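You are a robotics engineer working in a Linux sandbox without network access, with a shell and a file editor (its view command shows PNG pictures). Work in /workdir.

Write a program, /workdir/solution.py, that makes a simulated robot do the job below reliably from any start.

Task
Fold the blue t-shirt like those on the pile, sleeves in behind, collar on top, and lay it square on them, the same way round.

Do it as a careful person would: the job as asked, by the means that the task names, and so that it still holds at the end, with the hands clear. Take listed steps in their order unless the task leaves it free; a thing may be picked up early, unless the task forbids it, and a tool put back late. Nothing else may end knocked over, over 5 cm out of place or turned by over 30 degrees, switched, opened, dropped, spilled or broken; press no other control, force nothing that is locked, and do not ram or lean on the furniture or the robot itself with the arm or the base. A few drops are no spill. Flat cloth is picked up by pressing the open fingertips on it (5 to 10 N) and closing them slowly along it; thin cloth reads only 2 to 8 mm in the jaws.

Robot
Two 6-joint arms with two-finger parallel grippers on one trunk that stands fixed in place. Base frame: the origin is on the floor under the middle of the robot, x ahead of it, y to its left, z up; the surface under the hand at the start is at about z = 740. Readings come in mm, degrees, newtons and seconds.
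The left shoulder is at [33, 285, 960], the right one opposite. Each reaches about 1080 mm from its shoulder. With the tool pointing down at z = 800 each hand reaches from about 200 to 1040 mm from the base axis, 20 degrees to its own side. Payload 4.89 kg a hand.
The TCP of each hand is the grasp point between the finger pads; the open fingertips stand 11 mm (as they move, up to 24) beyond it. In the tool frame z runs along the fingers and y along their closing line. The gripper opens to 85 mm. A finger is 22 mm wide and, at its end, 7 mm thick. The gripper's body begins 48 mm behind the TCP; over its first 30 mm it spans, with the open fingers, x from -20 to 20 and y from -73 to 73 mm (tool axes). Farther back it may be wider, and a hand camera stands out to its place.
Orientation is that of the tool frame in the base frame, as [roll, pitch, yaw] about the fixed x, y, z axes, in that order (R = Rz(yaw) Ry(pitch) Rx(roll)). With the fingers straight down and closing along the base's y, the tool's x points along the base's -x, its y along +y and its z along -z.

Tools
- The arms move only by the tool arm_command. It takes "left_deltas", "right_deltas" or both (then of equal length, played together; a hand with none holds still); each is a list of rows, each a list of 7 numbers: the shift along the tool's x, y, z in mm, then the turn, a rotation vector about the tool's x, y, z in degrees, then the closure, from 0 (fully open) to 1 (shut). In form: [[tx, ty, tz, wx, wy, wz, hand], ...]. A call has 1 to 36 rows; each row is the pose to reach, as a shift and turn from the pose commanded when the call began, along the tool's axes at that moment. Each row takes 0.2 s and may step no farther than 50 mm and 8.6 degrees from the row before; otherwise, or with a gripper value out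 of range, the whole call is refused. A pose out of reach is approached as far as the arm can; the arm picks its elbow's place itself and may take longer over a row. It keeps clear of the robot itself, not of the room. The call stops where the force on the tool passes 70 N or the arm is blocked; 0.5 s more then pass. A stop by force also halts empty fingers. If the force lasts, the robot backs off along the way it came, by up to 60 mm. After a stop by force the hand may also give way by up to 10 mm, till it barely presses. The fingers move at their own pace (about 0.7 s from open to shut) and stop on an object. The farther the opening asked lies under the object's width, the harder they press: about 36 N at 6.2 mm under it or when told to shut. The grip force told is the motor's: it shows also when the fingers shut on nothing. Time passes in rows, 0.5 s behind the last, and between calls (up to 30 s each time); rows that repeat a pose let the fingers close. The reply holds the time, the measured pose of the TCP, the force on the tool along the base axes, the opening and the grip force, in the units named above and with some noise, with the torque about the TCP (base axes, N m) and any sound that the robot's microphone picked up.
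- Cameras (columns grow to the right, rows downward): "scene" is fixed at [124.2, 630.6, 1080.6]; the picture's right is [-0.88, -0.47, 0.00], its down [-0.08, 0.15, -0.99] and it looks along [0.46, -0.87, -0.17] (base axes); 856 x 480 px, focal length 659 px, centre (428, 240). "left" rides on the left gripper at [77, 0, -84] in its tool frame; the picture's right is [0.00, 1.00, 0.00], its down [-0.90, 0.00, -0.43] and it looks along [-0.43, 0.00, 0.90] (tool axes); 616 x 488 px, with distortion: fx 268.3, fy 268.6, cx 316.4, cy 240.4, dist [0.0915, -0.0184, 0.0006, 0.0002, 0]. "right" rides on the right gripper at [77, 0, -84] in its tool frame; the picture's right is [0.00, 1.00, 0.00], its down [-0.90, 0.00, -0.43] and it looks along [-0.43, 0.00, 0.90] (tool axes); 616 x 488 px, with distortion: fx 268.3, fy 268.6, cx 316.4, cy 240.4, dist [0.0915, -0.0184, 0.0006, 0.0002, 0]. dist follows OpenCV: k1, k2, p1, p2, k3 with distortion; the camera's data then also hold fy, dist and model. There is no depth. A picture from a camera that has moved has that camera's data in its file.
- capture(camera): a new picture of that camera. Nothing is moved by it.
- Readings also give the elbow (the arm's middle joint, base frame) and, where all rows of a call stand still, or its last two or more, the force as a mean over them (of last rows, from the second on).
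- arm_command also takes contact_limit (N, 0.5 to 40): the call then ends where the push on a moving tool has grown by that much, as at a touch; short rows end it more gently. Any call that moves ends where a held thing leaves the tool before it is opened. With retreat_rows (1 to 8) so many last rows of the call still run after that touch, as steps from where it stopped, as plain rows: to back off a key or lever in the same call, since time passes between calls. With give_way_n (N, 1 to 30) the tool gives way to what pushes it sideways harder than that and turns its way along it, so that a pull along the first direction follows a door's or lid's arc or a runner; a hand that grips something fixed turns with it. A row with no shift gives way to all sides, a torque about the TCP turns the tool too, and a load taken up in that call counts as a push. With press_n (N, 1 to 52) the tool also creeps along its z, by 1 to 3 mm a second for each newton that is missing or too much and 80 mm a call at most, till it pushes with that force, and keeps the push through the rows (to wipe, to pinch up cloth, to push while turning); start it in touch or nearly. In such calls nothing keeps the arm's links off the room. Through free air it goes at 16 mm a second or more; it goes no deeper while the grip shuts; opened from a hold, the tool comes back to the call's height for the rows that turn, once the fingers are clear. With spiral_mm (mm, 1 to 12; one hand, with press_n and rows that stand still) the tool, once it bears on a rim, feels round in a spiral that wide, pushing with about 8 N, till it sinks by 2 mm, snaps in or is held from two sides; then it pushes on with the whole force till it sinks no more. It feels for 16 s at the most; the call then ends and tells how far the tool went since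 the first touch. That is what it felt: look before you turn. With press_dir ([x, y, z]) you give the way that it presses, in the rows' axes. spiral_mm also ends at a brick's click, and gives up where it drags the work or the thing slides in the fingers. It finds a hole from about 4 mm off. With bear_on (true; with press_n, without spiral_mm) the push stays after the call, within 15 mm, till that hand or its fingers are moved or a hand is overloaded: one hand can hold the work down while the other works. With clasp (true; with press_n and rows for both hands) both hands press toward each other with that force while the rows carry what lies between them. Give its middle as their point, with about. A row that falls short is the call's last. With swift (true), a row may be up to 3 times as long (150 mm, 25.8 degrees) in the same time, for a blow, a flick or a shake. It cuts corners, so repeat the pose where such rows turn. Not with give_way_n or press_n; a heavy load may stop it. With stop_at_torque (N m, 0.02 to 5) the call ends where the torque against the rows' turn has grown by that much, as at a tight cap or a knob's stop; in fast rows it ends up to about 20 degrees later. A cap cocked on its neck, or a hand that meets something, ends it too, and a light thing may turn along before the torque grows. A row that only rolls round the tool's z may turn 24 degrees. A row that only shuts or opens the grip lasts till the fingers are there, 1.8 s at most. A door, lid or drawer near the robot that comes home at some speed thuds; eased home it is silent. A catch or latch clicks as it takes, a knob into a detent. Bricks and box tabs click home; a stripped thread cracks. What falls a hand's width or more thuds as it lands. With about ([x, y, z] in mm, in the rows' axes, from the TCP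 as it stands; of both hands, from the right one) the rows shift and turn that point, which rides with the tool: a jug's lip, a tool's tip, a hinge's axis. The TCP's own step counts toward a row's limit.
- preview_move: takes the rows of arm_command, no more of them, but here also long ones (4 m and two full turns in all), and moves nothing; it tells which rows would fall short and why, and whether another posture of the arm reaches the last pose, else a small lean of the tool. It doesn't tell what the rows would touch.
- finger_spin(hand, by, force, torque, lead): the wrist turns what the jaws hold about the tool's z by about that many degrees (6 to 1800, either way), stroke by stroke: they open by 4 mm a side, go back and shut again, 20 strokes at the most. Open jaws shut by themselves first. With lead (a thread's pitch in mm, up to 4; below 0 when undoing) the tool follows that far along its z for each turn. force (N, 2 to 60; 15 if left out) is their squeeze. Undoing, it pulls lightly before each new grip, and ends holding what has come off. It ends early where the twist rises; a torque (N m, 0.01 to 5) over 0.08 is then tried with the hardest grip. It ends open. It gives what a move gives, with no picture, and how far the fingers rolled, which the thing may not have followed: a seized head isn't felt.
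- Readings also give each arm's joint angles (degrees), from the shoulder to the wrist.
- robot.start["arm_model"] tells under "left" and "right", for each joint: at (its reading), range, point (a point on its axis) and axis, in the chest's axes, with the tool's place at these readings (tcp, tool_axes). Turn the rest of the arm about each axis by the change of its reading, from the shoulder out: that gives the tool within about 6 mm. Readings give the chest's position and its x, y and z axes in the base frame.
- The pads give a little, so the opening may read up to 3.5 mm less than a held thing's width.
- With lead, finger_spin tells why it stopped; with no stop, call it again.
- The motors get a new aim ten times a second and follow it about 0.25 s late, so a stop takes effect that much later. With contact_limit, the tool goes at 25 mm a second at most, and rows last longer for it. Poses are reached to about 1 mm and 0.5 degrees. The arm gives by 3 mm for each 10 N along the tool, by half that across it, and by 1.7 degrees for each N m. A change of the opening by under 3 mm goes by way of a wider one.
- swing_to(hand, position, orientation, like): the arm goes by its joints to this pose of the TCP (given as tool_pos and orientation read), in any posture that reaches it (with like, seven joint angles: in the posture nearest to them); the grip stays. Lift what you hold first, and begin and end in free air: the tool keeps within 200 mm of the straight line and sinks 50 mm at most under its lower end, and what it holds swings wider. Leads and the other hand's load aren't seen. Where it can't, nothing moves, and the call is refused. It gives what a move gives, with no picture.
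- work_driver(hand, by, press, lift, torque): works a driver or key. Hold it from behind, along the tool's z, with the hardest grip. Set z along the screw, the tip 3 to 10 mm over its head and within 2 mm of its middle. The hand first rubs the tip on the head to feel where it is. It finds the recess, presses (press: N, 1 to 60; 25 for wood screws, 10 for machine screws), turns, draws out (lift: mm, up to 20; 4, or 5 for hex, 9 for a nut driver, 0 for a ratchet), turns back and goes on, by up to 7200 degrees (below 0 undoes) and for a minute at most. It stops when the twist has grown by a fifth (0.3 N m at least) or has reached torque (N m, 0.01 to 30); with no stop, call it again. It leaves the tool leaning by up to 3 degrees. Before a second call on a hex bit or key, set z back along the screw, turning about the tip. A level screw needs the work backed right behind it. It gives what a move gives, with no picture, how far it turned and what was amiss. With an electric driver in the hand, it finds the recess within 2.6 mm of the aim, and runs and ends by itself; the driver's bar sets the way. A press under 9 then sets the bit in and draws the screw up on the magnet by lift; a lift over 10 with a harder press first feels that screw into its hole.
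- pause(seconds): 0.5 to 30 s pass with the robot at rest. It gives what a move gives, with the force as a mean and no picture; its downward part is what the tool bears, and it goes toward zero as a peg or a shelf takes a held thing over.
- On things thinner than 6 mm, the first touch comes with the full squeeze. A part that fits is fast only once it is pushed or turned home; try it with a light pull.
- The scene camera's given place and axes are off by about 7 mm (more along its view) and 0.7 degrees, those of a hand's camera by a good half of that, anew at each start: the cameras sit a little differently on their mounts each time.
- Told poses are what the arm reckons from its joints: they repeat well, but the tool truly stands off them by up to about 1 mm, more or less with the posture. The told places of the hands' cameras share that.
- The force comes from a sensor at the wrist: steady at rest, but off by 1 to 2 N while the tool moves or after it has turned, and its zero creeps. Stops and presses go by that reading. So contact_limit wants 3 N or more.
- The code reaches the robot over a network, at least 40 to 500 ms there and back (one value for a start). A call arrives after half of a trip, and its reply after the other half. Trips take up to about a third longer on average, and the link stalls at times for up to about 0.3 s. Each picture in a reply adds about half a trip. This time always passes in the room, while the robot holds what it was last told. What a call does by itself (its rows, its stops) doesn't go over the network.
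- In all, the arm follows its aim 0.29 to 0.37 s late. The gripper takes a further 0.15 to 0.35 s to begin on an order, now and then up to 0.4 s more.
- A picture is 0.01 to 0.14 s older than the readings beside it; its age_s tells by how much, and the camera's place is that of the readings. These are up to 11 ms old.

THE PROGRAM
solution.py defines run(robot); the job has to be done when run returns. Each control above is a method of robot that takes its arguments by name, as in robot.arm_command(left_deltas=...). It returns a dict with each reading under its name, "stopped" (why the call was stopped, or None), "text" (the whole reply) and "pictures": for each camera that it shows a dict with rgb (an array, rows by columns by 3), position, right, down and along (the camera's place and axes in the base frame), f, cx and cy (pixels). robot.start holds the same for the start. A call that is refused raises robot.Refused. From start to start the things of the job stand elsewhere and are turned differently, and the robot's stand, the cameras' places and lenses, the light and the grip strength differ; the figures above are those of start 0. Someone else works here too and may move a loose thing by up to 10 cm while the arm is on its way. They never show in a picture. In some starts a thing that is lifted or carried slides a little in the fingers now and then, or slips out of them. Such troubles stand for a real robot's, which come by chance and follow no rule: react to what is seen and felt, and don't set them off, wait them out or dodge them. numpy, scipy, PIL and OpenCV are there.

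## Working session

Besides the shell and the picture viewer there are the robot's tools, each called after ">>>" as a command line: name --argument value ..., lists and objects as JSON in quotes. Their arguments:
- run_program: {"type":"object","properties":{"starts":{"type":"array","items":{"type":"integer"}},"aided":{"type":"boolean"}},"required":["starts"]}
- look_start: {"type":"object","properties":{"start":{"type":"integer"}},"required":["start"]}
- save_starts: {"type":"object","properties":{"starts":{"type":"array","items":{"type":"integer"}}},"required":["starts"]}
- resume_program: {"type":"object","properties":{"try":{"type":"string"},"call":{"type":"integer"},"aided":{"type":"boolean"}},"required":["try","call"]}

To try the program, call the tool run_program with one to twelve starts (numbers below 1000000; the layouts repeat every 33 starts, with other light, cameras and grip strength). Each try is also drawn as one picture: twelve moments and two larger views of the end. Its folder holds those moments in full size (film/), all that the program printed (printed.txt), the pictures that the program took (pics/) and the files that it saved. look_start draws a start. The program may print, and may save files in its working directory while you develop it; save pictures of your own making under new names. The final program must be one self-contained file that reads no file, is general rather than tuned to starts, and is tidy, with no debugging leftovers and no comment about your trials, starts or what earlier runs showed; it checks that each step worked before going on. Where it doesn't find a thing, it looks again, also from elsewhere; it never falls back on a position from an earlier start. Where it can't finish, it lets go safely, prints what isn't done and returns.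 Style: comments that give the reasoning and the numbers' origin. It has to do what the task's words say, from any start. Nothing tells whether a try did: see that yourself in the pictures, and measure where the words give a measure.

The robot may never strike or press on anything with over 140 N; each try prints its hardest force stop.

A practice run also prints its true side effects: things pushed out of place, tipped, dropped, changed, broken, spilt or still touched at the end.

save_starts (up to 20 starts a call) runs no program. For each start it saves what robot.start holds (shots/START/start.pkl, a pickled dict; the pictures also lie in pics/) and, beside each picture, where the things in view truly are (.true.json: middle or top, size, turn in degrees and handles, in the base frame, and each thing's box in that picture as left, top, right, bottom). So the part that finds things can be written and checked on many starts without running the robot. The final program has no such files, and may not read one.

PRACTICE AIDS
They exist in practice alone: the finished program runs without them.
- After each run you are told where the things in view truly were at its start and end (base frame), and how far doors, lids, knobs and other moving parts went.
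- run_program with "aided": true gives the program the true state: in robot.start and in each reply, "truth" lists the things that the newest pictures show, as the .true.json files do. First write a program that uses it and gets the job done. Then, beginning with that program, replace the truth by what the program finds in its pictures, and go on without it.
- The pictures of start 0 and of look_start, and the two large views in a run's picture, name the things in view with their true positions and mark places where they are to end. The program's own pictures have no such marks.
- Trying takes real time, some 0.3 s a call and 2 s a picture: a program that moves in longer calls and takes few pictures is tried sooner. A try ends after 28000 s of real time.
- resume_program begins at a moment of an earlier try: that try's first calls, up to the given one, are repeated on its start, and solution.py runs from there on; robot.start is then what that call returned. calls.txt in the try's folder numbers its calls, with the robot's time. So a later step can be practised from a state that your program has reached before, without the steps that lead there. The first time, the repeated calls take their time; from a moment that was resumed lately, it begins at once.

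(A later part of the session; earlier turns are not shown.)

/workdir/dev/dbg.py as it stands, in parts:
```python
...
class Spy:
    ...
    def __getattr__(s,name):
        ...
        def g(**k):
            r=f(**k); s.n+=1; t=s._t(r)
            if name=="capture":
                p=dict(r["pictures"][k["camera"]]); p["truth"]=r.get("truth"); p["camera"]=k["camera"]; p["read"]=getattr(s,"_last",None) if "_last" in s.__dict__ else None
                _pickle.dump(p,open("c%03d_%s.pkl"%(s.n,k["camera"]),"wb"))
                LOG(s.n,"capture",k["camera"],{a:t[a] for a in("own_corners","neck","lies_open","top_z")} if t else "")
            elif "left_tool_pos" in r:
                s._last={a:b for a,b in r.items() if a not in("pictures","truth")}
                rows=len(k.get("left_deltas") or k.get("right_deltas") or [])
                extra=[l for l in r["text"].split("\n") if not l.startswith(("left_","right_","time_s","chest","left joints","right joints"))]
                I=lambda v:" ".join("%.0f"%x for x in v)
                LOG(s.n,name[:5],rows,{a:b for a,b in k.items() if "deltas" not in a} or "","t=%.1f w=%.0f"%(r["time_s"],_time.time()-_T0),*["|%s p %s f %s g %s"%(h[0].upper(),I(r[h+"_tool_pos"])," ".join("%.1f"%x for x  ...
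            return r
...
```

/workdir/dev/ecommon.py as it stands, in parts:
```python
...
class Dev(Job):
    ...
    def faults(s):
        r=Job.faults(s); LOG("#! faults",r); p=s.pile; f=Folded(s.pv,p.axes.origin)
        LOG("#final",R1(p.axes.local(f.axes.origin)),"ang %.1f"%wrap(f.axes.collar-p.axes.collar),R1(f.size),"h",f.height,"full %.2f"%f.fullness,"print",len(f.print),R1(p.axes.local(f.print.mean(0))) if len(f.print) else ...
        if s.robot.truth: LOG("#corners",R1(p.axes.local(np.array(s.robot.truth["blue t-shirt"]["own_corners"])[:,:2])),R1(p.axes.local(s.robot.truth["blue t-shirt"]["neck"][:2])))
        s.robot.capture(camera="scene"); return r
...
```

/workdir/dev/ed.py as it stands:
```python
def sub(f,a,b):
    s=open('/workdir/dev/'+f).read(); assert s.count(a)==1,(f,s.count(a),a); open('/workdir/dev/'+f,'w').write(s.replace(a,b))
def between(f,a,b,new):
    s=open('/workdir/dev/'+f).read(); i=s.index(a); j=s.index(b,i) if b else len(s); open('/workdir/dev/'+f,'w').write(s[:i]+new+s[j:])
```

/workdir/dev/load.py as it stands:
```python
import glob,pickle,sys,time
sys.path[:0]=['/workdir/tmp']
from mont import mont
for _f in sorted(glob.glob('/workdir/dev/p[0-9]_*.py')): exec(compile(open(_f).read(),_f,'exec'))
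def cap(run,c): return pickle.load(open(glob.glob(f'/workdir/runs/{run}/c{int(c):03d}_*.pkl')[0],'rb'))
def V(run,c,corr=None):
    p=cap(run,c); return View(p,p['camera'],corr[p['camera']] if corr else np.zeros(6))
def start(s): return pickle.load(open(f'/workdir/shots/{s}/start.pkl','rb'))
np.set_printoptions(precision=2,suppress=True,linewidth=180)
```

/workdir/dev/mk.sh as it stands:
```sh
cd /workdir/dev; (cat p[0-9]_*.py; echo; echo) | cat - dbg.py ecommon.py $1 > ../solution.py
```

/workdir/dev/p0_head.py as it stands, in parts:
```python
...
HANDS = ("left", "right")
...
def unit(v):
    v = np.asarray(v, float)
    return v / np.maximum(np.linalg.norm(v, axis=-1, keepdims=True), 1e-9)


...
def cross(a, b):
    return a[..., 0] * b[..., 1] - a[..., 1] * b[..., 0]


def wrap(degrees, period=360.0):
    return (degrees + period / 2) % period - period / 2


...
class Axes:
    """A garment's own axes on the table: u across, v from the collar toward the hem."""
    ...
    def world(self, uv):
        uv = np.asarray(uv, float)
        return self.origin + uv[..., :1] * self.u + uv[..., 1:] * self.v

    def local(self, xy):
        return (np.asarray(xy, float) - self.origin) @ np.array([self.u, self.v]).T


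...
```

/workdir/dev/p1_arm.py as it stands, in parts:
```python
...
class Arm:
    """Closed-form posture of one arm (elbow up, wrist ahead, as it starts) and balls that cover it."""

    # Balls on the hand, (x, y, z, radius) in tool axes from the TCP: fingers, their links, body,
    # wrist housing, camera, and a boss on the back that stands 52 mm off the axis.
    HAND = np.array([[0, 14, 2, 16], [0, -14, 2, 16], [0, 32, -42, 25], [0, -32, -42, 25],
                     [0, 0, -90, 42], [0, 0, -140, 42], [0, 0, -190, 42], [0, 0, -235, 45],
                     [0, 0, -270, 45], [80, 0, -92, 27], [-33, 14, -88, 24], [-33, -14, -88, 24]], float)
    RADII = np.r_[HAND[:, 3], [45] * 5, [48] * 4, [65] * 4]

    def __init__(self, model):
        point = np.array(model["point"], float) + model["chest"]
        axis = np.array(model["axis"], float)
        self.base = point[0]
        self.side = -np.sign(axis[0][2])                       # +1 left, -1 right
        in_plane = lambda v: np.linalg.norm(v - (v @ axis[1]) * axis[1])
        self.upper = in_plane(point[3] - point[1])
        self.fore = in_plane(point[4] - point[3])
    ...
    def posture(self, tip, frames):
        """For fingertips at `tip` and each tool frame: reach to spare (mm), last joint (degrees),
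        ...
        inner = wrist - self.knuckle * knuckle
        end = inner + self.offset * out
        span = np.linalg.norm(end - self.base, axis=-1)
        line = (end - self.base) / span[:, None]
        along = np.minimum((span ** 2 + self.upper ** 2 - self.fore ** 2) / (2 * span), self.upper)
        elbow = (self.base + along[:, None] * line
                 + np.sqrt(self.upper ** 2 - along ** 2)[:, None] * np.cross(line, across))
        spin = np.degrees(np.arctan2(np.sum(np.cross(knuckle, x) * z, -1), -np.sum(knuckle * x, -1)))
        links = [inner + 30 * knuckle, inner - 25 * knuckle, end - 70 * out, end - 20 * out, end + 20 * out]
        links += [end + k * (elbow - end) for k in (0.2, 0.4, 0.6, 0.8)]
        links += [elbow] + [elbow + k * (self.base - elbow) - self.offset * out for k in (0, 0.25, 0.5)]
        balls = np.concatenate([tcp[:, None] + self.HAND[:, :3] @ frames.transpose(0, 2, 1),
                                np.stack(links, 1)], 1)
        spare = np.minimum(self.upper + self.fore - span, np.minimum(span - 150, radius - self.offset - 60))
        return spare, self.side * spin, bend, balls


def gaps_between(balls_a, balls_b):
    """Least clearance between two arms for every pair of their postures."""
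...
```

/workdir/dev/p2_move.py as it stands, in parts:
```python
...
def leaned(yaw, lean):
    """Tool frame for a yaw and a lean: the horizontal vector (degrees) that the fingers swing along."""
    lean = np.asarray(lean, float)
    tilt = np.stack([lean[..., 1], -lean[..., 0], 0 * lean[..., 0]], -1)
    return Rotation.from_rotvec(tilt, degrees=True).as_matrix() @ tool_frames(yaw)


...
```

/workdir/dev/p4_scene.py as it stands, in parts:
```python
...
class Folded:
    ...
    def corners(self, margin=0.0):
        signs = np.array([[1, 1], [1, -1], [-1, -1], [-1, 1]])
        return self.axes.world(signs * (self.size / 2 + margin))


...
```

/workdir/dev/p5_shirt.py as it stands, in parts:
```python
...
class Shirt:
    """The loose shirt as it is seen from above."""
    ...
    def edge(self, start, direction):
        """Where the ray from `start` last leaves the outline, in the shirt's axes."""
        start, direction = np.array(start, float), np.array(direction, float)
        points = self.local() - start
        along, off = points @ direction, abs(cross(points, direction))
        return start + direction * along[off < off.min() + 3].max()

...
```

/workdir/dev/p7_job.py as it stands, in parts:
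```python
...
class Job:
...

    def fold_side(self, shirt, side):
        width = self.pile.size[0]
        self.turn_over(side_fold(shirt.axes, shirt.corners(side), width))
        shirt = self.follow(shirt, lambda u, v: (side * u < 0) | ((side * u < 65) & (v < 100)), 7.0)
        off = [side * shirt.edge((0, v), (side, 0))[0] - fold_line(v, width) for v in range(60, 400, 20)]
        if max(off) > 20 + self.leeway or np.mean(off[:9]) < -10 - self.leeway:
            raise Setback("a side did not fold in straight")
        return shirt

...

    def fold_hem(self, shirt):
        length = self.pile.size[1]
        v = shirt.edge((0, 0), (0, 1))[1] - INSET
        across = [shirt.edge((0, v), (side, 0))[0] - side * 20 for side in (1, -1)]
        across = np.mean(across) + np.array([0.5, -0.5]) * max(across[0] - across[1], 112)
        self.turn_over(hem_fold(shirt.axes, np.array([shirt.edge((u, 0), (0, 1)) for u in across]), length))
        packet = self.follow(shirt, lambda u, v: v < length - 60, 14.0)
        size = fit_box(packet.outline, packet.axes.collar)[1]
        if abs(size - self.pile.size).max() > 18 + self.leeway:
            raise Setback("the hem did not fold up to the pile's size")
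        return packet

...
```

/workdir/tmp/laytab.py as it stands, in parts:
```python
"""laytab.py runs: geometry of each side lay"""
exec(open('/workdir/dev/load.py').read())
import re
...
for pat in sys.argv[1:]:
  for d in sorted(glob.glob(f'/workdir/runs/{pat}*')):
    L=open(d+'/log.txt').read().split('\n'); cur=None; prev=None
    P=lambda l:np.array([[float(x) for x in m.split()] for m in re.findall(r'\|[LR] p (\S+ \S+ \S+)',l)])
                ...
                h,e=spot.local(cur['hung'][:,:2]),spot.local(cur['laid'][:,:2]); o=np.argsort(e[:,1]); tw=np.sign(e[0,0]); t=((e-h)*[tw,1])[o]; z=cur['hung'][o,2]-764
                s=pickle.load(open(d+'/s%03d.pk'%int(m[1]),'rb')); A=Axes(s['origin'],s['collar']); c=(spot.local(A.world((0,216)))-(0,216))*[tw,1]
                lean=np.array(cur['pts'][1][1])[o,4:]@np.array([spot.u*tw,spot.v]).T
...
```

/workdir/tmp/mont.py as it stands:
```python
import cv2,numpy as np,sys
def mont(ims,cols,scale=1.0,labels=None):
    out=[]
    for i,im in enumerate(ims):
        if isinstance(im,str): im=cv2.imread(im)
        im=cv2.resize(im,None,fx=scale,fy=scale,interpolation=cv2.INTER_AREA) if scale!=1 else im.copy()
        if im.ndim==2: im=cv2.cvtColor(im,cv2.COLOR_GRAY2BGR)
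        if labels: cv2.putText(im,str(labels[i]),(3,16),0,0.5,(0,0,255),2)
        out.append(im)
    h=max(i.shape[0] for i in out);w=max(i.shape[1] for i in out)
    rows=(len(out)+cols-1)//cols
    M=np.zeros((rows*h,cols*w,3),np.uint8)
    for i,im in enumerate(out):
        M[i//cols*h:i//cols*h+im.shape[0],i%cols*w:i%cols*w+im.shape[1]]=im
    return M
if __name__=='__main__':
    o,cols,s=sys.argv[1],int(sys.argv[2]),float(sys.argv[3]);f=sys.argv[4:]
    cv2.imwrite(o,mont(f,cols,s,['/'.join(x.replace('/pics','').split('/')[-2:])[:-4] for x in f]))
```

>>> run_program --starts '[0,1,3,4,8,11]' --aided true

```text
start 0: the program ran to its end; ended at 297 s after 312 calls; force stops 0; side effects: none; picture: runs/033_start0/film.png
truly, at the start (base frame, mm): blue t-shirt middle [524.0, -29.0, 766.0], its own corners (two of the hem, then the upper outer ends) [[538.0, -41.0, 741.0], [527.0, 25.0, 741.0], [520.0, 66.0, 745.0], [559.0, -121.0, 741.0]], the middle of its top edge [565.0, 79.0, 741.0], 24% lying open; folded blue t-shirt middle [499.0, 308.0, 792.0], turned -93.0 degrees; folded blue t-shirt middle [503.0, 299.0, 771.0], turned -92.0 degrees; touch-up case middle [785.0, -445.0, 755.0], turned -90.0 degrees
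truly, at the end (base frame, mm): blue t-shirt middle [524.0, -29.0, 766.0], its own corners (two of the hem, then the upper outer ends) [[538.0, -41.0, 741.0], [527.0, 25.0, 741.0], [520.0, 66.0, 745.0], [559.0, -121.0, 741.0]], the middle of its top edge [565.0, 79.0, 741.0], 24% lying open

start 1: the program ran to its end; ended at 302 s after 239 calls; force stops 0; side effects: none; picture: runs/033_start1/film.png
truly, at the start (base frame, mm): blue t-shirt middle [464.0, -84.0, 766.0], its own corners (two of the hem, then the upper outer ends) [[480.0, -95.0, 741.0], [461.0, -31.0, 741.0], [447.0, 9.0, 745.0], [511.0, -171.0, 741.0]], the middle of its top edge [490.0, 27.0, 741.0], 24% lying open; touch-up case middle [685.0, -495.0, 755.0], turned -90.0 degrees; folded blue t-shirt middle [423.0, 244.0, 792.0], turned -101.0 degrees; folded blue t-shirt middle [425.0, 229.0, 771.0], turned -100.0 degrees; folded blue t-shirt middle [431.0, 236.0, 750.0], turned -103.0 degrees; cream jar middle [685.0, -652.0, 758.0], turned -90.0 degrees; shoe brush middle [575.0, -645.0, 757.0], turned 2.0 degrees; wax crayon middle [705.0, -727.0, 766.0], turned -90.0 degrees; wax crayon middle [657.0, -727.0, 766.0], turned -90.0 degrees; wax crayon middle [609.0, -727.0, 766.0], turned -90.0 degrees; whitener bottle middle [820.0, -727.0, 782.0], turned -90.0 degrees; sole rubber middle [545.0, -720.0, 756.0], turned -94.0 degrees
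truly, at the end (base frame, mm): blue t-shirt middle [464.0, -84.0, 766.0], its own corners (two of the hem, then the upper outer ends) [[480.0, -95.0, 741.0], [461.0, -31.0, 741.0], [447.0, 9.0, 745.0], [511.0, -171.0, 741.0]], the middle of its top edge [490.0, 27.0, 741.0], 24% lying open; folded blue t-shirt middle [423.0, 244.0, 792.0], turned -101.0 degrees; folded blue t-shirt middle [425.0, 229.0, 771.0], turned -100.0 degrees; folded blue t-shirt middle [431.0, 236.0, 750.0], turned -103.0 degrees

start 3: the program ran to its end; ended at 291 s after 312 calls; force stops 0; side effects: none; picture: runs/033_start3/film.png
truly, at the start (base frame, mm): blue t-shirt middle [517.0, 12.0, 766.0], its own corners (two of the hem, then the upper outer ends) [[534.0, 3.0, 741.0], [508.0, 65.0, 741.0], [491.0, 103.0, 745.0], [573.0, -69.0, 741.0]], the middle of its top edge [531.0, 126.0, 741.0], 24% lying open; folded blue t-shirt middle [591.0, 350.0, 792.0], turned -94.0 degrees; folded blue t-shirt middle [594.0, 340.0, 771.0], turned -93.0 degrees; folded blue t-shirt middle [600.0, 344.0, 750.0], turned -96.0 degrees
truly, at the end (base frame, mm): blue t-shirt middle [517.0, 12.0, 766.0], its own corners (two of the hem, then the upper outer ends) [[534.0, 3.0, 741.0], [508.0, 65.0, 741.0], [491.0, 103.0, 745.0], [573.0, -69.0, 741.0]], the middle of its top edge [531.0, 126.0, 741.0], 24% lying open; touch-up case middle [785.0, -395.0, 755.0], turned -90.0 degrees; folded blue t-shirt middle [591.0, 350.0, 792.0], turned -94.0 degrees; folded blue t-shirt middle [594.0, 340.0, 771.0], turned -93.0 degrees; shoe brush middle [675.0, -545.0, 757.0], turned 2.0 degrees; cream jar middle [785.0, -552.0, 758.0], turned -90.0 degrees; folded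 blue t-shirt middle [600.0, 344.0, 750.0], turned -96.0 degrees

start 4: the program ran to its end; ended at 322 s after 258 calls; force stops 0; side effects: none; picture: runs/033_start4/film.png
truly, at the start (base frame, mm): blue t-shirt middle [478.0, -126.0, 766.0], its own corners (two of the hem, then the upper outer ends) [[496.0, -131.0, 741.0], [456.0, -77.0, 741.0], [430.0, -44.0, 745.0], [552.0, -192.0, 741.0]], the middle of its top edge [465.0, -12.0, 741.0], 24% lying open; folded blue t-shirt middle [462.0, 179.0, 792.0], turned -95.0 degrees; folded blue t-shirt middle [465.0, 169.0, 771.0], turned -94.0 degrees; folded blue t-shirt middle [471.0, 173.0, 750.0], turned -96.0 degrees; touch-up case middle [735.0, -545.0, 755.0], turned -90.0 degrees; shoe brush middle [625.0, -695.0, 757.0], turned 2.0 degrees
truly, at the end (base frame, mm): blue t-shirt middle [478.0, -126.0, 766.0], its own corners (two of the hem, then the upper outer ends) [[496.0, -131.0, 741.0], [456.0, -77.0, 741.0], [430.0, -44.0, 745.0], [552.0, -192.0, 741.0]], the middle of its top edge [465.0, -12.0, 741.0], 24% lying open; folded blue t-shirt middle [462.0, 179.0, 792.0], turned -95.0 degrees; folded blue t-shirt middle [465.0, 169.0, 771.0], turned -94.0 degrees

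start 8: the program ran to its end; ended at 296 s after 274 calls; force stops 0; side effects: none; picture: runs/033_start8/film.png
truly, at the start (base frame, mm): blue t-shirt middle [501.0, -63.0, 766.0], its own corners (two of the hem, then the upper outer ends) [[518.0, -72.0, 741.0], [494.0, -10.0, 741.0], [478.0, 29.0, 745.0], [555.0, -146.0, 741.0]], the middle of its top edge [519.0, 51.0, 741.0], 24% lying open; folded blue t-shirt middle [566.0, 228.0, 792.0], turned -93.0 degrees; folded blue t-shirt middle [570.0, 219.0, 771.0], turned -92.0 degrees; folded blue t-shirt middle [575.0, 223.0, 750.0], turned -95.0 degrees; touch-up case middle [735.0, -495.0, 755.0], turned -90.0 degrees
truly, at the end (base frame, mm): blue t-shirt middle [501.0, -63.0, 766.0], its own corners (two of the hem, then the upper outer ends) [[518.0, -72.0, 741.0], [494.0, -10.0, 741.0], [478.0, 29.0, 745.0], [555.0, -146.0, 741.0]], the middle of its top edge [519.0, 51.0, 741.0], 24% lying open; folded blue t-shirt middle [566.0, 228.0, 792.0], turned -93.0 degrees; folded blue t-shirt middle [570.0, 219.0, 771.0], turned -92.0 degrees; folded blue t-shirt middle [575.0, 223.0, 750.0], turned -95.0 degrees

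start 11: the program ran to its end; ended at 299 s after 271 calls; force stops 0; side effects: none; picture: runs/033_start11/film.png
truly, at the start (base frame, mm): blue t-shirt middle [367.0, -36.0, 766.0], its own corners (two of the hem, then the upper outer ends) [[386.0, -37.0, 741.0], [338.0, 8.0, 741.0], [306.0, 36.0, 745.0], [452.0, -88.0, 741.0]], the middle of its top edge [334.0, 73.0, 741.0], 24% lying open; touch-up case middle [635.0, -445.0, 755.0], turned -90.0 degrees; folded blue t-shirt middle [381.0, 264.0, 792.0], turned -83.0 degrees; folded blue t-shirt middle [387.0, 263.0, 771.0], turned -82.0 degrees; folded blue t-shirt middle [392.0, 268.0, 750.0], turned -85.0 degrees
truly, at the end (base frame, mm): blue t-shirt middle [367.0, -36.0, 766.0], its own corners (two of the hem, then the upper outer ends) [[386.0, -37.0, 741.0], [338.0, 8.0, 741.0], [306.0, 36.0, 745.0], [452.0, -88.0, 741.0]], the middle of its top edge [334.0, 73.0, 741.0], 24% lying open; folded blue t-shirt middle [381.0, 264.0, 792.0], turned -83.0 degrees; folded blue t-shirt middle [387.0, 263.0, 771.0], turned -82.0 degrees; folded blue t-shirt middle [392.0, 268.0, 750.0], turned -85.0 degrees
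```

```bash
cd /workdir/tmp; cat > pr.py <<'E'
exec(open('/workdir/dev/load.py').read())
import re,collections
O=[o for f in glob.glob('/workdir/runs/033*/probe.pk') for o in pickle.load(open(f,'rb'))['out']]
print(len(O)); print(collections.Counter(re.sub(r'[-\d.]+','N',' '.join(l for l in o.get('text',o.get('real')).split('\n') if not l.startswith(("left_","right_","time_s","chest","left joints","right joints"))))[:230] for o in O).most_common(8))
print([o['text'] for o in O if 'text' in o][:2])
E
python3 pr.py
```

```text
1290
[('every row is in reach', 566), ('right hand would fall short: row N, N, N, N, N, N, N, N, N, N, N, N, N, N (row N: the arm would meet the other arm; short by N mm and N degrees; no clear posture reaches the last pose from here; it does with the tool turned by [N,', 20), ('left hand would fall short: row N, N, N, N, N, N, N, N, N, N, N, N, N, N, N, N, N, N, N (row N: the arm would meet the other arm; short by N mm and N degrees; no clear posture reaches the last pose from here; it does with the tool', 17), ('left hand would fall short: row N, N, N, N, N, N, N, N, N, N, N, N, N, N, N, N, N (row N: the arm would meet the other arm; short by N mm and N degrees; no clear posture reaches the last pose from here; it does with the tool turne', 17), ('right hand would fall short: row N, N, N, N, N, N, N, N, N, N, N, N, N, N, N, N, N, N, N, N, N, N, N (row N: the arm would meet the other arm; short by N mm and N degrees; no clear posture reaches the last pose from here; it does ', 16), ('left hand would fall short: row N, N, N, N, N, N, N, N, N, N, N, N, N, N, N, N, N, N, N, N (row N: the arm would meet the other arm; short by N mm and N degrees; no clear posture reaches the last pose from here; it does with the t', 16), ('right hand would fall short: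 row N, N, N, N, N, N, N, N, N, N, N, N, N, N, N, N, N, N, N (row N: the arm would meet the other arm; short by N mm and N degrees; no clear posture reaches the last pose from here; it does with the too', 15), ('left hand would fall short: row N, N, N, N, N, N, N, N, N, N, N, N, N, N, N, N, N, N, N, N, N (row N: the arm would meet the other arm; short by N mm and N degrees; no clear posture reaches the last pose from here; it does with th', 13)]
['left hand would fall short: row 16, 17, 18, 19, 20, 21, 22, 23, 24, 25, 26, 27, 28, 29, 30, 31, 32, 33, 34, 35, 36 (row 16: the arm would meet the other arm; short by 5.0 mm and 0.0 degrees; no clear posture reaches the last pose from here; it does with the tool turned by [3.0, -30.0, 2.0] degrees about the base axes)', 'right hand would fall short: row 19, 20, 21, 22, 23, 24, 25, 26, 27, 28, 29, 30, 31, 32, 33, 34, 35, 36 (row 19: the arm would meet the other arm; short by 6.0 mm and 0.0 degrees; no clear posture reaches the last pose from here)']
```

```bash
cd /workdir/tmp; cat > pr.py <<'E'
exec(open('/workdir/dev/load.py').read())
import re,collections
O=[o for f in glob.glob('/workdir/runs/033*/probe.pk') for o in pickle.load(open(f,'rb'))['out']]
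st=start(0); arms={h:Arm(dict(st['arm_model'][h],chest=np.array(st['chest position']))) for h in HANDS}
balls=lambda h,p:arms[h].posture(p[:3],leaned(p[3],p[None,4:]))[3][0]
HIT=[];FREE=[]
for o in O:
    if 'text' not in o: print('real',[l for l in o['real'].split('\n') if 'row' in l]); continue
    m=re.search(r'\(row (\d+): the arm would meet the other arm; short by (\S+) mm',o['text'])
    cfg=lambda x:[balls(h,o['P'][h]+np.r_[o['d']*x*(h==o['h']),0,0,0]) for h in HANDS]
    if m: HIT.append(cfg(4*int(m[1])-float(m[2])))
    elif 'every row' in o['text']: FREE.append(min((cfg(x) for x in range(0,145,12)),key=lambda c:gaps_between(c[0][None],c[1][None])[0,0]))
def gap(c):
    D=np.linalg.norm(c[0][:,None]-c[1],axis=-1)-Arm.RADII[:,None]-Arm.RADII; return tuple(sorted(map(int,np.unravel_index(D.argmin(),D.shape)))),D.min()
if __name__=='__main__':
  G=collections.defaultdict(list); F=collections.defaultdict(list)
  for c in HIT: k,g=gap(c); G[k].append(g)
  for c in FREE: k,g=gap(c); F[k].append(g)
  for k in sorted(G):
    if len(G[k])>3: print(k,len(G[k]),np.percentile(G[k],[0,25,50,75,100]).round(),'free',len(F[k]),round(min(F[k],default=99)))
  print(np.percentile([gap(c)[1] for c in HIT],[1,10,50,90,99,100]),np.percentile([gap(c)[1] for c in FREE],[0,1,10,50]))
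E
python3 pr.py
```

```text
(2, 2) 8 [-44. -35. -29. -16. -11.] free 21 -50
(2, 3) 11 [-47. -41. -33. -23. -14.] free 36 -50
(2, 4) 12 [-51. -41. -37. -25. -20.] free 29 -57
(2, 5) 7 [-57. -49. -31. -28. -20.] free 8 -49
(2, 9) 11 [-43. -37. -27. -21.  -9.] free 38 -51
(2, 11) 5 [-35. -35. -28. -22. -20.] free 8 -48
(3, 3) 5 [-39. -37. -35. -28.  -3.] free 5 -50
(3, 4) 12 [-53. -46. -44. -41. -32.] free 17 -65
(3, 5) 6 [-46. -43. -35. -20. -16.] free 7 -50
(3, 9) 7 [-49. -45. -29. -25. -15.] free 21 -52
(4, 4) 5 [-45. -41. -41. -41. -29.] free 4 -72
(4, 9) 13 [-60. -49. -42. -27. -19.] free 44 -60
(4, 10) 20 [-54. -46. -42. -36. -15.] free 6 -58
(4, 11) 9 [-54. -52. -46. -36. -13.] free 11 -60
(5, 7) 4 [-7. -5. -5. -5. -4.] free 0 99
(5, 8) 7 [-8. -6. -5. -1.  2.] free 0 99
(5, 9) 10 [-51. -45. -39. -23. -10.] free 25 -67
(5, 10) 9 [-35. -32. -23. -22. -18.] free 9 -50
(5, 11) 5 [-45. -42. -22. -15. -14.] free 4 -55
(5, 12) 9 [-9. -7. -6. -5.  0.] free 0 99
(5, 13) 14 [-7. -5. -4. -3.  7.] free 1 51
(5, 22) 7 [12. 16. 23. 27. 28.] free 0 99
(6, 9) 18 [-27. -14. -10.  -6.  -3.] free 6 -12
(6, 13) 25 [-9. -7. -5. -3.  3.] free 2 -4
(7, 8) 14 [-13.  -8.  -7.  -4.  -2.] free 5 -8
(7, 11) 8 [-1. -0. -0.  3. 12.] free 3 -2
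(7, 12) 11 [-11. -10.  -9.  -8.  -2.] free 1 50
(7, 13) 56 [-12. -10.  -8.  -6.  -3.] free 6 5
(8, 8) 15 [-11. -10.  -8.  -7.  -3.] free 5 19
(8, 11) 4 [-15. -14. -12. -11.  -9.] free 3 36
(8, 12) 17 [-12. -11. -10.  -8.  -6.] free 4 6
(8, 13) 57 [-13. -10.  -8.  -7.  -4.] free 15 -7
(8, 18) 7 [-3.  3.  3.  7. 12.] free 0 99
(8, 19) 16 [-8. -5. -4. 14. 30.] free 0 99
(8, 22) 38 [-0.  8. 14. 38. 41.] free 1 50
(9, 9) 5 [-37. -37. -35. -32. -19.] free 37 -53
(9, 10) 12 [-50. -34. -27. -20. -10.] free 21 -51
(9, 24) 5 [-16.   9.  10.  12.  14.] free 1 29
(10, 10) 5 [-47. -39. -34. -31. -15.] free 5 -40
(10, 11) 9 [-35. -33. -28. -18. -10.] free 3 -37
(10, 12) 6 [-11. -11.  -7.  -3.  -3.] free 1 39
(10, 22) 4 [37. 38. 40. 42. 42.] free 1 55
(12, 22) 9 [17. 18. 28. 28. 30.] free 0 99
(13, 16) 4 [13. 15. 17. 18. 19.] free 0 99
[-53.04 -41.49  -8.79   9.11  38.41  41.85] [-71.71 -64.59 -51.64 -24.58]
```

```bash
cd /workdir/tmp; cat > pr2.py <<'E'
from pr import *
R=[]
for c in HIT:
    k,g=gap(c)
    if g>3:
        D=np.linalg.norm(c[0][:,None]-c[1],axis=-1)-Arm.RADII[:,None]-Arm.RADII; i,j=np.unravel_index(D.argmin(),D.shape); a,b=(c[0],c[1]) if i>j else (c[1],c[0])
        out=unit(a[16]-a[14]); fore=unit(a[17]-a[21]); up=unit(a[24]-a[22]); ax=up if k[1]>21 else fore
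        R.append((k[1],k[0],round(g),np.rint(np.array([out,ax,np.cross(out,ax)])@(b[k[0]]-a[21])).astype(int).tolist()))
for r in sorted(R)[::2]: print(*r,end=' | ')
E
python3 pr2.py
```

```text
8 3 3 [-163, 556, -43] | 11 7 12 [-178, 631, 20] | 13 5 7 [-184, 327, -81] | 13 10 7 [-190, 392, -69] | 16 13 16 [25, 495, -23] | 16 13 19 [10, 501, -3] | 18 8 9 [-82, 252, -57] | 19 8 5 [-93, 185, -13] | 19 8 13 [-99, 179, -31] | 19 8 25 [-112, 145, 36] | 19 8 30 [-122, 166, -18] | 22 5 14 [-209, -94, 14] | 22 5 23 [-163, -25, 124] | 22 5 27 [-167, -48, 121] | 22 7 6 [-208, -70, 55] | 22 8 5 [-212, -85, 7] | 22 8 6 [-213, -84, 7] | 22 8 7 [-186, -56, 89] | 22 8 8 [-204, -62, 73] | 22 8 8 [-189, -55, 89] | 22 8 9 [-212, -70, 57] | 22 8 11 [-185, -38, 102] | 22 8 12 [-187, -40, -102] | 22 8 14 [-192, -27, 106] | 22 8 17 [-196, -22, -109] | 22 8 19 [-170, -30, -120] | 22 8 32 [-115, 11, -141] | 22 8 38 [-274, -5, 47] | 22 8 38 [-274, -5, 48] | 22 8 38 [-268, 2, 63] | 22 8 38 [-268, 3, 63] | 22 8 39 [-269, 2, 63] | 22 8 41 [-274, 2, 54] | 22 9 9 [-150, -37, 93] | 22 10 38 [-201, -28, -104] | 22 10 42 [-196, -12, -115] | 22 12 17 [-211, -80, 61] | 22 12 28 [-224, -3, -105] | 22 12 28 [-221, -4, -106] | 22 12 30 [-225, 3, -106] | 24 9 9 [-135, 162, 88] | 24 9 12 [-132, 161, 91] | 
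```

```bash
cd /workdir/dev; python3 - <<'E'
exec(open('/workdir/dev/ed.py').read())
sub('p1_arm.py','''    RADII = np.r_[HAND[:, 3], [45] * 5, [48] * 4, [65] * 4]
''','''    # Then wrist joints, forearm, elbow and upper arm, as large as the robot's own check takes them.
    RADII = np.r_[HAND[:, 3], 45, 45, 45, 45, 50, 50, 56, 72, 72, 65, 72, 74, 74, 76]
''')
sub('p1_arm.py','end + 20 * out]','end + 34 * out]')
sub('p1_arm.py','''        links += [elbow] + [elbow + k * (self.base - elbow) - self.offset * out for k in (0, 0.25, 0.5)]
''','''        links += [elbow] + [elbow + k * (self.base - elbow) - self.offset * out for k in (0, 0.25, 0.5)]
        links += [elbow - 185 * out]
''')
for f in('p2_move.py','ecommon.py'):
    s=open(f).read().replace('2:-4]','2:-5]'); open(f,'w').write(s)
E
cd ../tmp; python3 pr.py | tail -1; python3 pr2.py
```

```text
[-53.04 -41.49 -10.96  -3.02  11.35  16.11] [-71.71 -64.59 -51.64 -24.58]
8 3 3 [-163, 556, -43] | 11 7 12 [-178, 631, 20] | 13 5 7 [-184, 327, -81] | 13 10 7 [-190, 392, -69] | 16 13 16 [10, 501, -3] | 25 2 5 [-235, 19, -91] | 25 2 11 [-234, 33, -95] | 25 5 13 [-169, -47, 121] | 25 5 13 [-165, -49, 120] | 25 13 9 [-229, 59, -107] | 
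```

```bash
cd /workdir/tmp; cat > foldtab.py <<'E'
"""foldtab.py runs: each side fold"""
exec(open('/workdir/dev/load.py').read())
import re
rows=[]
for pat in sys.argv[1:]:
  for d in sorted(glob.glob(f'/workdir/runs/{pat}*')):
    L=open(d+'/log.txt').read().split('\n'); cur=None; sh=None
    for i,l in enumerate(L):
        if l.startswith('#hold'): cur=dict(ways=l.split()[4],pts=eval(l[l.index('[('):])) if 'fold_side' in l else None
        if cur is not None and l.startswith('#width'): cur['g']=eval(l[7:])
        if l.startswith('#shirt'):
            s=pickle.load(open(d+'/s%03d.pk'%int(l.split()[1]),'rb')); new=Shirt(s['outline'],False,Axes(s['origin'],s['collar']))
            if cur and 'g' in cur:
                D,E=[np.array(p[1],float) for p in cur['pts']]; a,e=sh.axes.local(D[:,:2]),sh.axes.local(E[:,:2]); o=np.argsort(a[:,1]); side=np.sign(a[0,0]); c=abs(sh.corners(side))
                f=[side*new.edge((0,v),(side,0))[0] for v in(60,110,190,280,370)]; mv=sh.axes.local(new.axes.world((0,110)))[0]*side
                lean=E[o[0],4:]@sh.axes.u*side; ang=wrap(E[o[0],3]-D[o[0],3])*side
                rows.append((f[1],'%s %s%d cuff %3d %3d way %3s g %.1f end %3d lean %3d %3d yaw %3d mv %2d | %s'%(d[-3:],'B' if side>0 else 'A',1+(sh.spread<.85),*c[0],cur['ways'].split(',')[0][1:],cur['g'][o[0]],side*e[o[0],0],D[o[0],4:]@sh.axes.v,lean,ang,mv,' '.join('%d'%x for x in f))))
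            sh=new; cur=None
for r in sorted(rows): print(r[1])
E
python3 foldtab.py 031 032; rm -f a.png; python3 seq.py a.png 400 4 -2,-1 032_start399 032_start416
```

```text
399 A1 cuff 242 110 way  24 g 3.2 end -21 lean   0   0 yaw -30 mv  1 | 80 78 76 77 75
372 B2 cuff 235 106 way -24 g 2.7 end -23 lean  10   0 yaw -29 mv -8 | 75 79 84 85 79
416 B2 cuff 251 109 way -36 g 2.5 end -25 lean  13   0 yaw -33 mv -3 | 76 79 85 86 88
387 B2 cuff 233 107 way   0 g 3.6 end -20 lean   0   0 yaw -27 mv  0 | 82 81 74 82 81
378 B2 cuff 246 113 way -12 g 2.6 end -25 lean  11   0 yaw -29 mv -5 | 82 85 88 88 86
416 A1 cuff 249 108 way  24 g 2.8 end -23 lean  11   0 yaw -33 mv  0 | 83 85 86 85 78
408 B1 cuff 246 109 way   0 g 2.9 end -24 lean   0   0 yaw -33 mv  4 | 87 86 81 80 77
381 B1 cuff 238 100 way   0 g 3.2 end -23 lean   0   0 yaw -29 mv  0 | 86 87 88 89 86
387 A1 cuff 247 114 way  12 g 2.0 end -20 lean  11   0 yaw -30 mv  0 | 88 88 85 83 72
421 A1 cuff 245 131 way   0 g 3.0 end -27 lean   0   0 yaw -36 mv  0 | 87 88 87 82 64
378 A1 cuff 245 102 way   0 g 2.6 end -24 lean   0   0 yaw -29 mv  0 | 89 89 87 93 85
419 A1 cuff 247 108 way   0 g 2.4 end -25 lean   0   0 yaw -32 mv  0 | 90 89 89 84 60
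406 B1 cuff 246 109 way   0 g 2.9 end -27 lean   0 -16 yaw -31 mv  0 | 88 89 91 86 68
364 A1 cuff 244 103 way   0 g 3.2 end -21 lean   0   0 yaw -29 mv  2 | 89 90 89 80 69
394 A1 cuff 251 103 way   0 g 3.2 end -23 lean   0   0 yaw -30 mv  2 | 89 90 88 85 76
402 A1 cuff 243 110 way   0 g 3.1 end -22 lean   0   0 yaw -30 mv  2 | 88 91 91 89 79
368 A1 cuff 240 104 way   0 g 2.8 end -18 lean   0   0 yaw -29 mv  0 | 91 91 89 86 72
394 B2 cuff 246 107 way -12 g 2.5 end -23 lean  11   0 yaw -30 mv  0 | 87 92 94 94 85
404 B2 cuff 243 114 way   0 g 2.7 end -22 lean   0   0 yaw -31 mv -4 | 91 92 92 88 82
406 A2 cuff 244  91 way -12 g 3.6 end -25 lean -27 -18 yaw -29 mv -5 | 89 93 92 89 83
423 B2 cuff 237 118 way   0 g 3.2 end -16 lean   0   0 yaw -30 mv  0 | 88 93 96 95 94
385 B1 cuff 251 108 way  24 g 2.7 end -13 lean  -3   0 yaw -30 mv  1 | 90 94 93 88 77
372 A1 cuff 246 111 way   0 g 2.0 end -23 lean   0   0 yaw -30 mv  1 | 95 94 89 88 70
408 A2 cuff 248 108 way   0 g 2.4 end -26 lean   0   0 yaw -33 mv  1 | 94 94 92 87 76
404 A1 cuff 244 113 way   0 g 2.4 end -24 lean   0   0 yaw -30 mv  0 | 93 94 91 90 79
421 B2 cuff 242 107 way   0 g 3.0 end -22 lean   0   0 yaw -31 mv  0 | 90 94 94 89 81
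376 B2 cuff 246  90 way   0 g 2.5 end -20 lean   0   0 yaw -29 mv  0 | 87 95 96 97 87
402 B2 cuff 244 111 way   0 g 3.1 end -23 lean   0   0 yaw -32 mv -3 | 93 95 95 94 88
381 A2 cuff 243 112 way   0 g 3.2 end -23 lean   0   0 yaw -29 mv -4 | 97 96 93 88 79
368 B2 cuff 244 112 way   0 g 2.4 end -19 lean   0   0 yaw -30 mv  0 | 94 96 95 93 88
364 B2 cuff 244 110 way   0 g 2.9 end -22 lean   0   0 yaw -30 mv  0 | 92 96 97 93 82
376 A1 cuff 250 110 way   0 g 2.0 end -21 lean   0   0 yaw -29 mv  2 | 96 96 93 92 73
423 A1 cuff 243 106 way   0 g 2.4 end -21 lean   0   0 yaw -30 mv  0 | 96 96 95 97 82
385 A2 cuff 242 114 way   0 g 2.3 end -13 lean   0   0 yaw -29 mv  0 | 96 96 93 89 81
419 B2 cuff 248 108 way   0 g 2.4 end -25 lean   0   0 yaw -32 mv -3 | 96 96 95 91 74
```

View /workdir/tmp/a.png

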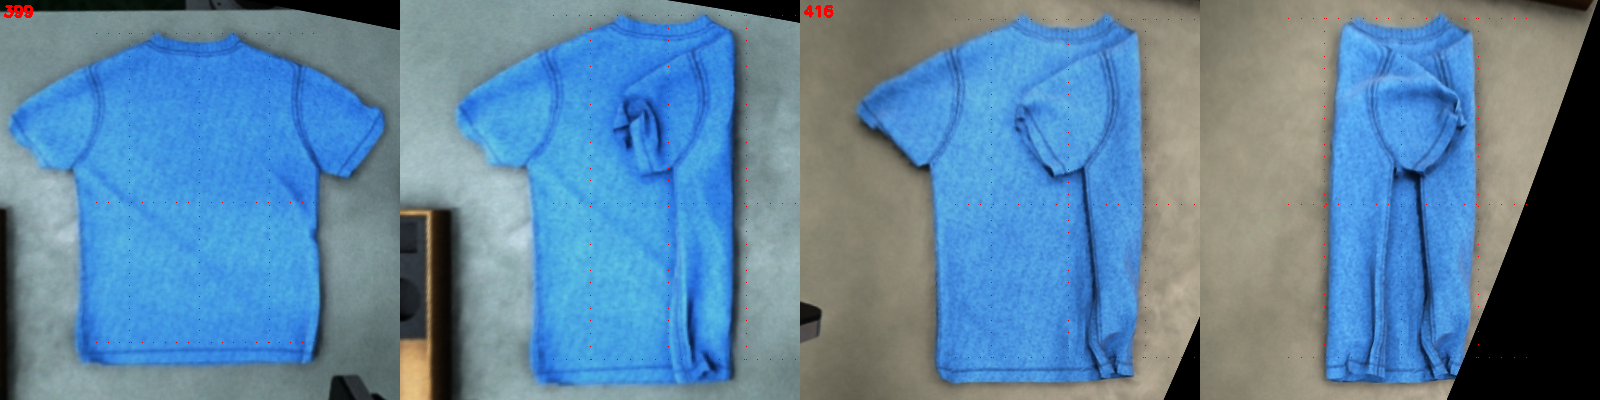

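```bash
cd /workdir/tmp; cat > hemtab.py <<'E'
"""hemtab.py runs: each hem fold"""
exec(open('/workdir/dev/load.py').read())
import re
rows=[]; I=lambda x:' '.join('%3d'%v for v in np.ravel(x))
for pat in sys.argv[1:]:
  for d in sorted(glob.glob(f'/workdir/runs/{pat}*')):
    L=open(d+'/log.txt').read().split('\n'); cur=None; sh=None
    for i,l in enumerate(L):
        if l.startswith('#hold'): cur=dict(ways=l.split()[4],pts=eval(l[l.index('[('):]),n=0) if 'fold_hem' in l else None
        if cur is not None and 'press_n' in l: cur['n']+=1
        if cur is not None and l.startswith('#width'): cur['g']=eval(l[7:])
        if 'own_corners' in l: T=eval(l[l.index('{'):])
        if l.startswith('#shirt'):
            s=pickle.load(open(d+'/s%03d.pk'%int(l.split()[1]),'rb')); new=Shirt(s['outline'],False,Axes(s['origin'],s['collar']))
            if cur and 'g' in cur:
                D,E=[np.array(p[1],float) for p in cur['pts']]; a,e=sh.axes.local(D[:,:2]),sh.axes.local(E[:,:2]); f=new.edge((0,0),(0,1))[1]
                rows.append((f,'%s %s n%d g %.1f %.1f down %s end %s lean %s | fold %d top %d moved %s neck %s hem %s'%(d[-3:],cur['ways'][:9],cur['n'],*cur['g'],I(a),I(e[:,1]),I(E[:,4:]@sh.axes.v),f,new.local()[:,1].min(),I(sh.axes.local(new.axes.origin)),I(new.axes.local(T['neck'][:2])),I(new.axes.local(np.array(T['own_corners'])[:2,:2])))))
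            sh=new; cur=None
for r in sorted(rows): print(r[1])
E
python3 hemtab.py 026 031 032;  rm -f a.png; python3 seq.py a.png 380 4 -2,-1 032_start408 032_start406
```

```text
408 r-36,l-36 n2 g 4.8 2.9 down -45 420  65 427 end  59  52 lean -42   0 | fold 202 top -18 moved   0   0 neck   1   9 hem -30 -19  -5  -3
207 l0,r0 n2 g 6.8 6.0 down  54 425 -57 426 end  47  46 lean -47   0 | fold 211 top 3 moved   0   0 neck  -2   9 hem   1  23  43  15
205 l0,r10 n2 g 8.1 2.3 down  44 426 -72 423 end  51  54 lean -37  27 | fold 213 top -2 moved   0   0 neck   4   2 hem -30  63  48  15
404 r-36,l36 n2 g 2.7 1.9 down -69 428  73 430 end  52  50 lean  -3   7 | fold 213 top 0 moved  -1   0 neck   6  10 hem  -6  40  23  52
385 r0,l0 n3 g 3.0 3.0 down -60 429  51 432 end  54  51 lean  -1 -34 | fold 214 top -4 moved   0   1 neck   2   5 hem -42  37  15  19
394 r12,l0 n2 g 2.8 5.2 down -53 430  53 429 end  52  51 lean   0 -26 | fold 215 top 1 moved  -1   0 neck   4   5 hem  -2  44  15  25
216 l-10,r0 n2 g 2.3 3.3 down  74 426 -62 424 end  45  47 lean   5   0 | fold 216 top 10 moved   0   0 neck   5   9 hem  -7  30  45  36
387 l-36,r0 n2 g 2.8 5.6 down  77 424 -48 426 end  55  58 lean -41  -1 | fold 217 top -3 moved   0   0 neck   0   4 hem -25  38  14  37
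202 r0,l0 n2 g 7.6 6.1 down -53 425  58 398 end  56  82 lean   5  -5 | fold 218 top 2 moved   1  -1 neck   1   6 hem  -8  41  66  80
381 l-24,r0 n2 g 6.1 4.0 down  74 428 -56 424 end  53  57 lean   5 -13 | fold 218 top 1 moved   0   0 neck  -8   4 hem -18  30  19  34
226 r0,l0 n2 g 3.1 3.1 down -65 428  46 427 end  49  50 lean   0   0 | fold 219 top 5 moved   0   1 neck  -1  10 hem  -7  33  30  56
402 r-12,l24 n2 g 2.9 6.5 down -65 426  72 427 end  51  51 lean -32   2 | fold 220 top 3 moved   1   0 neck   2   5 hem  -9  33  14  27
198 l0,r0 n2 g 3.9 2.3 down  66 426 -67 426 end  52  53 lean  12 -12 | fold 221 top 6 moved   0   0 neck   5   8 hem -29  36  11  45
206 r0,l0 n2 g 3.3 3.9 down -54 424  57 429 end  53  48 lean  -1   1 | fold 221 top 5 moved  -1   0 neck   3   9 hem  -5  32  23  30
368 r0,l0 n2 g 4.8 3.2 down -48 420  62 431 end  64  54 lean -14   2 | fold 222 top 4 moved   0   0 neck   3   5 hem -24  45   8  70
204 r0,l0 n2 g 3.8 6.4 down -62 430  49 427 end  46  49 lean -11   0 | fold 223 top -2 moved  -1   0 neck  10   5 hem -17  39  73  45
406 l0,r0 n2 g 5.1 2.9 down  48 426 -63 428 end  53  53 lean   0 -35 | fold 223 top 3 moved  -2  -1 neck  -3  11 hem -42  22  60  42
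201 r0,l0 n2 g 7.3 5.6 down -71 422  60 430 end  58  49 lean   0   1 | fold 223 top 3 moved   0   0 neck  -3   4 hem -41  36  -5  47
364 l0,r0 n2 g 4.0 3.2 down  58 424 -53 433 end  59  50 lean -24  13 | fold 223 top 2 moved   0   0 neck  -1   7 hem -30  40  29  23
212 r0,l0 n2 g 2.9 2.9 down -69 416  42 425 end  64  54 lean -13   1 | fold 224 top 0 moved   0   3 neck   3   2 hem -36  41  31  50
372 r0,l0 n2 g 2.7 2.7 down -58 418  53 426 end  63  55 lean -13   2 | fold 226 top 7 moved  -1   1 neck   2  10 hem -20  47   2  34
199 r10,l0 n2 g 1.9 6.7 down -65 422  53 427 end  57  51 lean  -1   0 | fold 227 top 2 moved  -2   0 neck   9   5 hem   7  80  42  18
421 r-12,l0 n2 g 2.2 5.9 down -48 404  68 426 end  75  53 lean  -4  -2 | fold 227 top 7 moved   0   1 neck  -5  10 hem -25  40  23  39
423 r12,l0 n2 g 2.4 2.8 down -59 422  59 431 end  62  53 lean  -1  -1 | fold 228 top -1 moved   0   0 neck   5   2 hem -15  47  47  60
419 r0,l36 n3 g 2.4 4.3 down -64 405  60 430 end  76  56 lean  -8   4 | fold 231 top 6 moved   0   2 neck   2   6 hem -35  45  17  40
```

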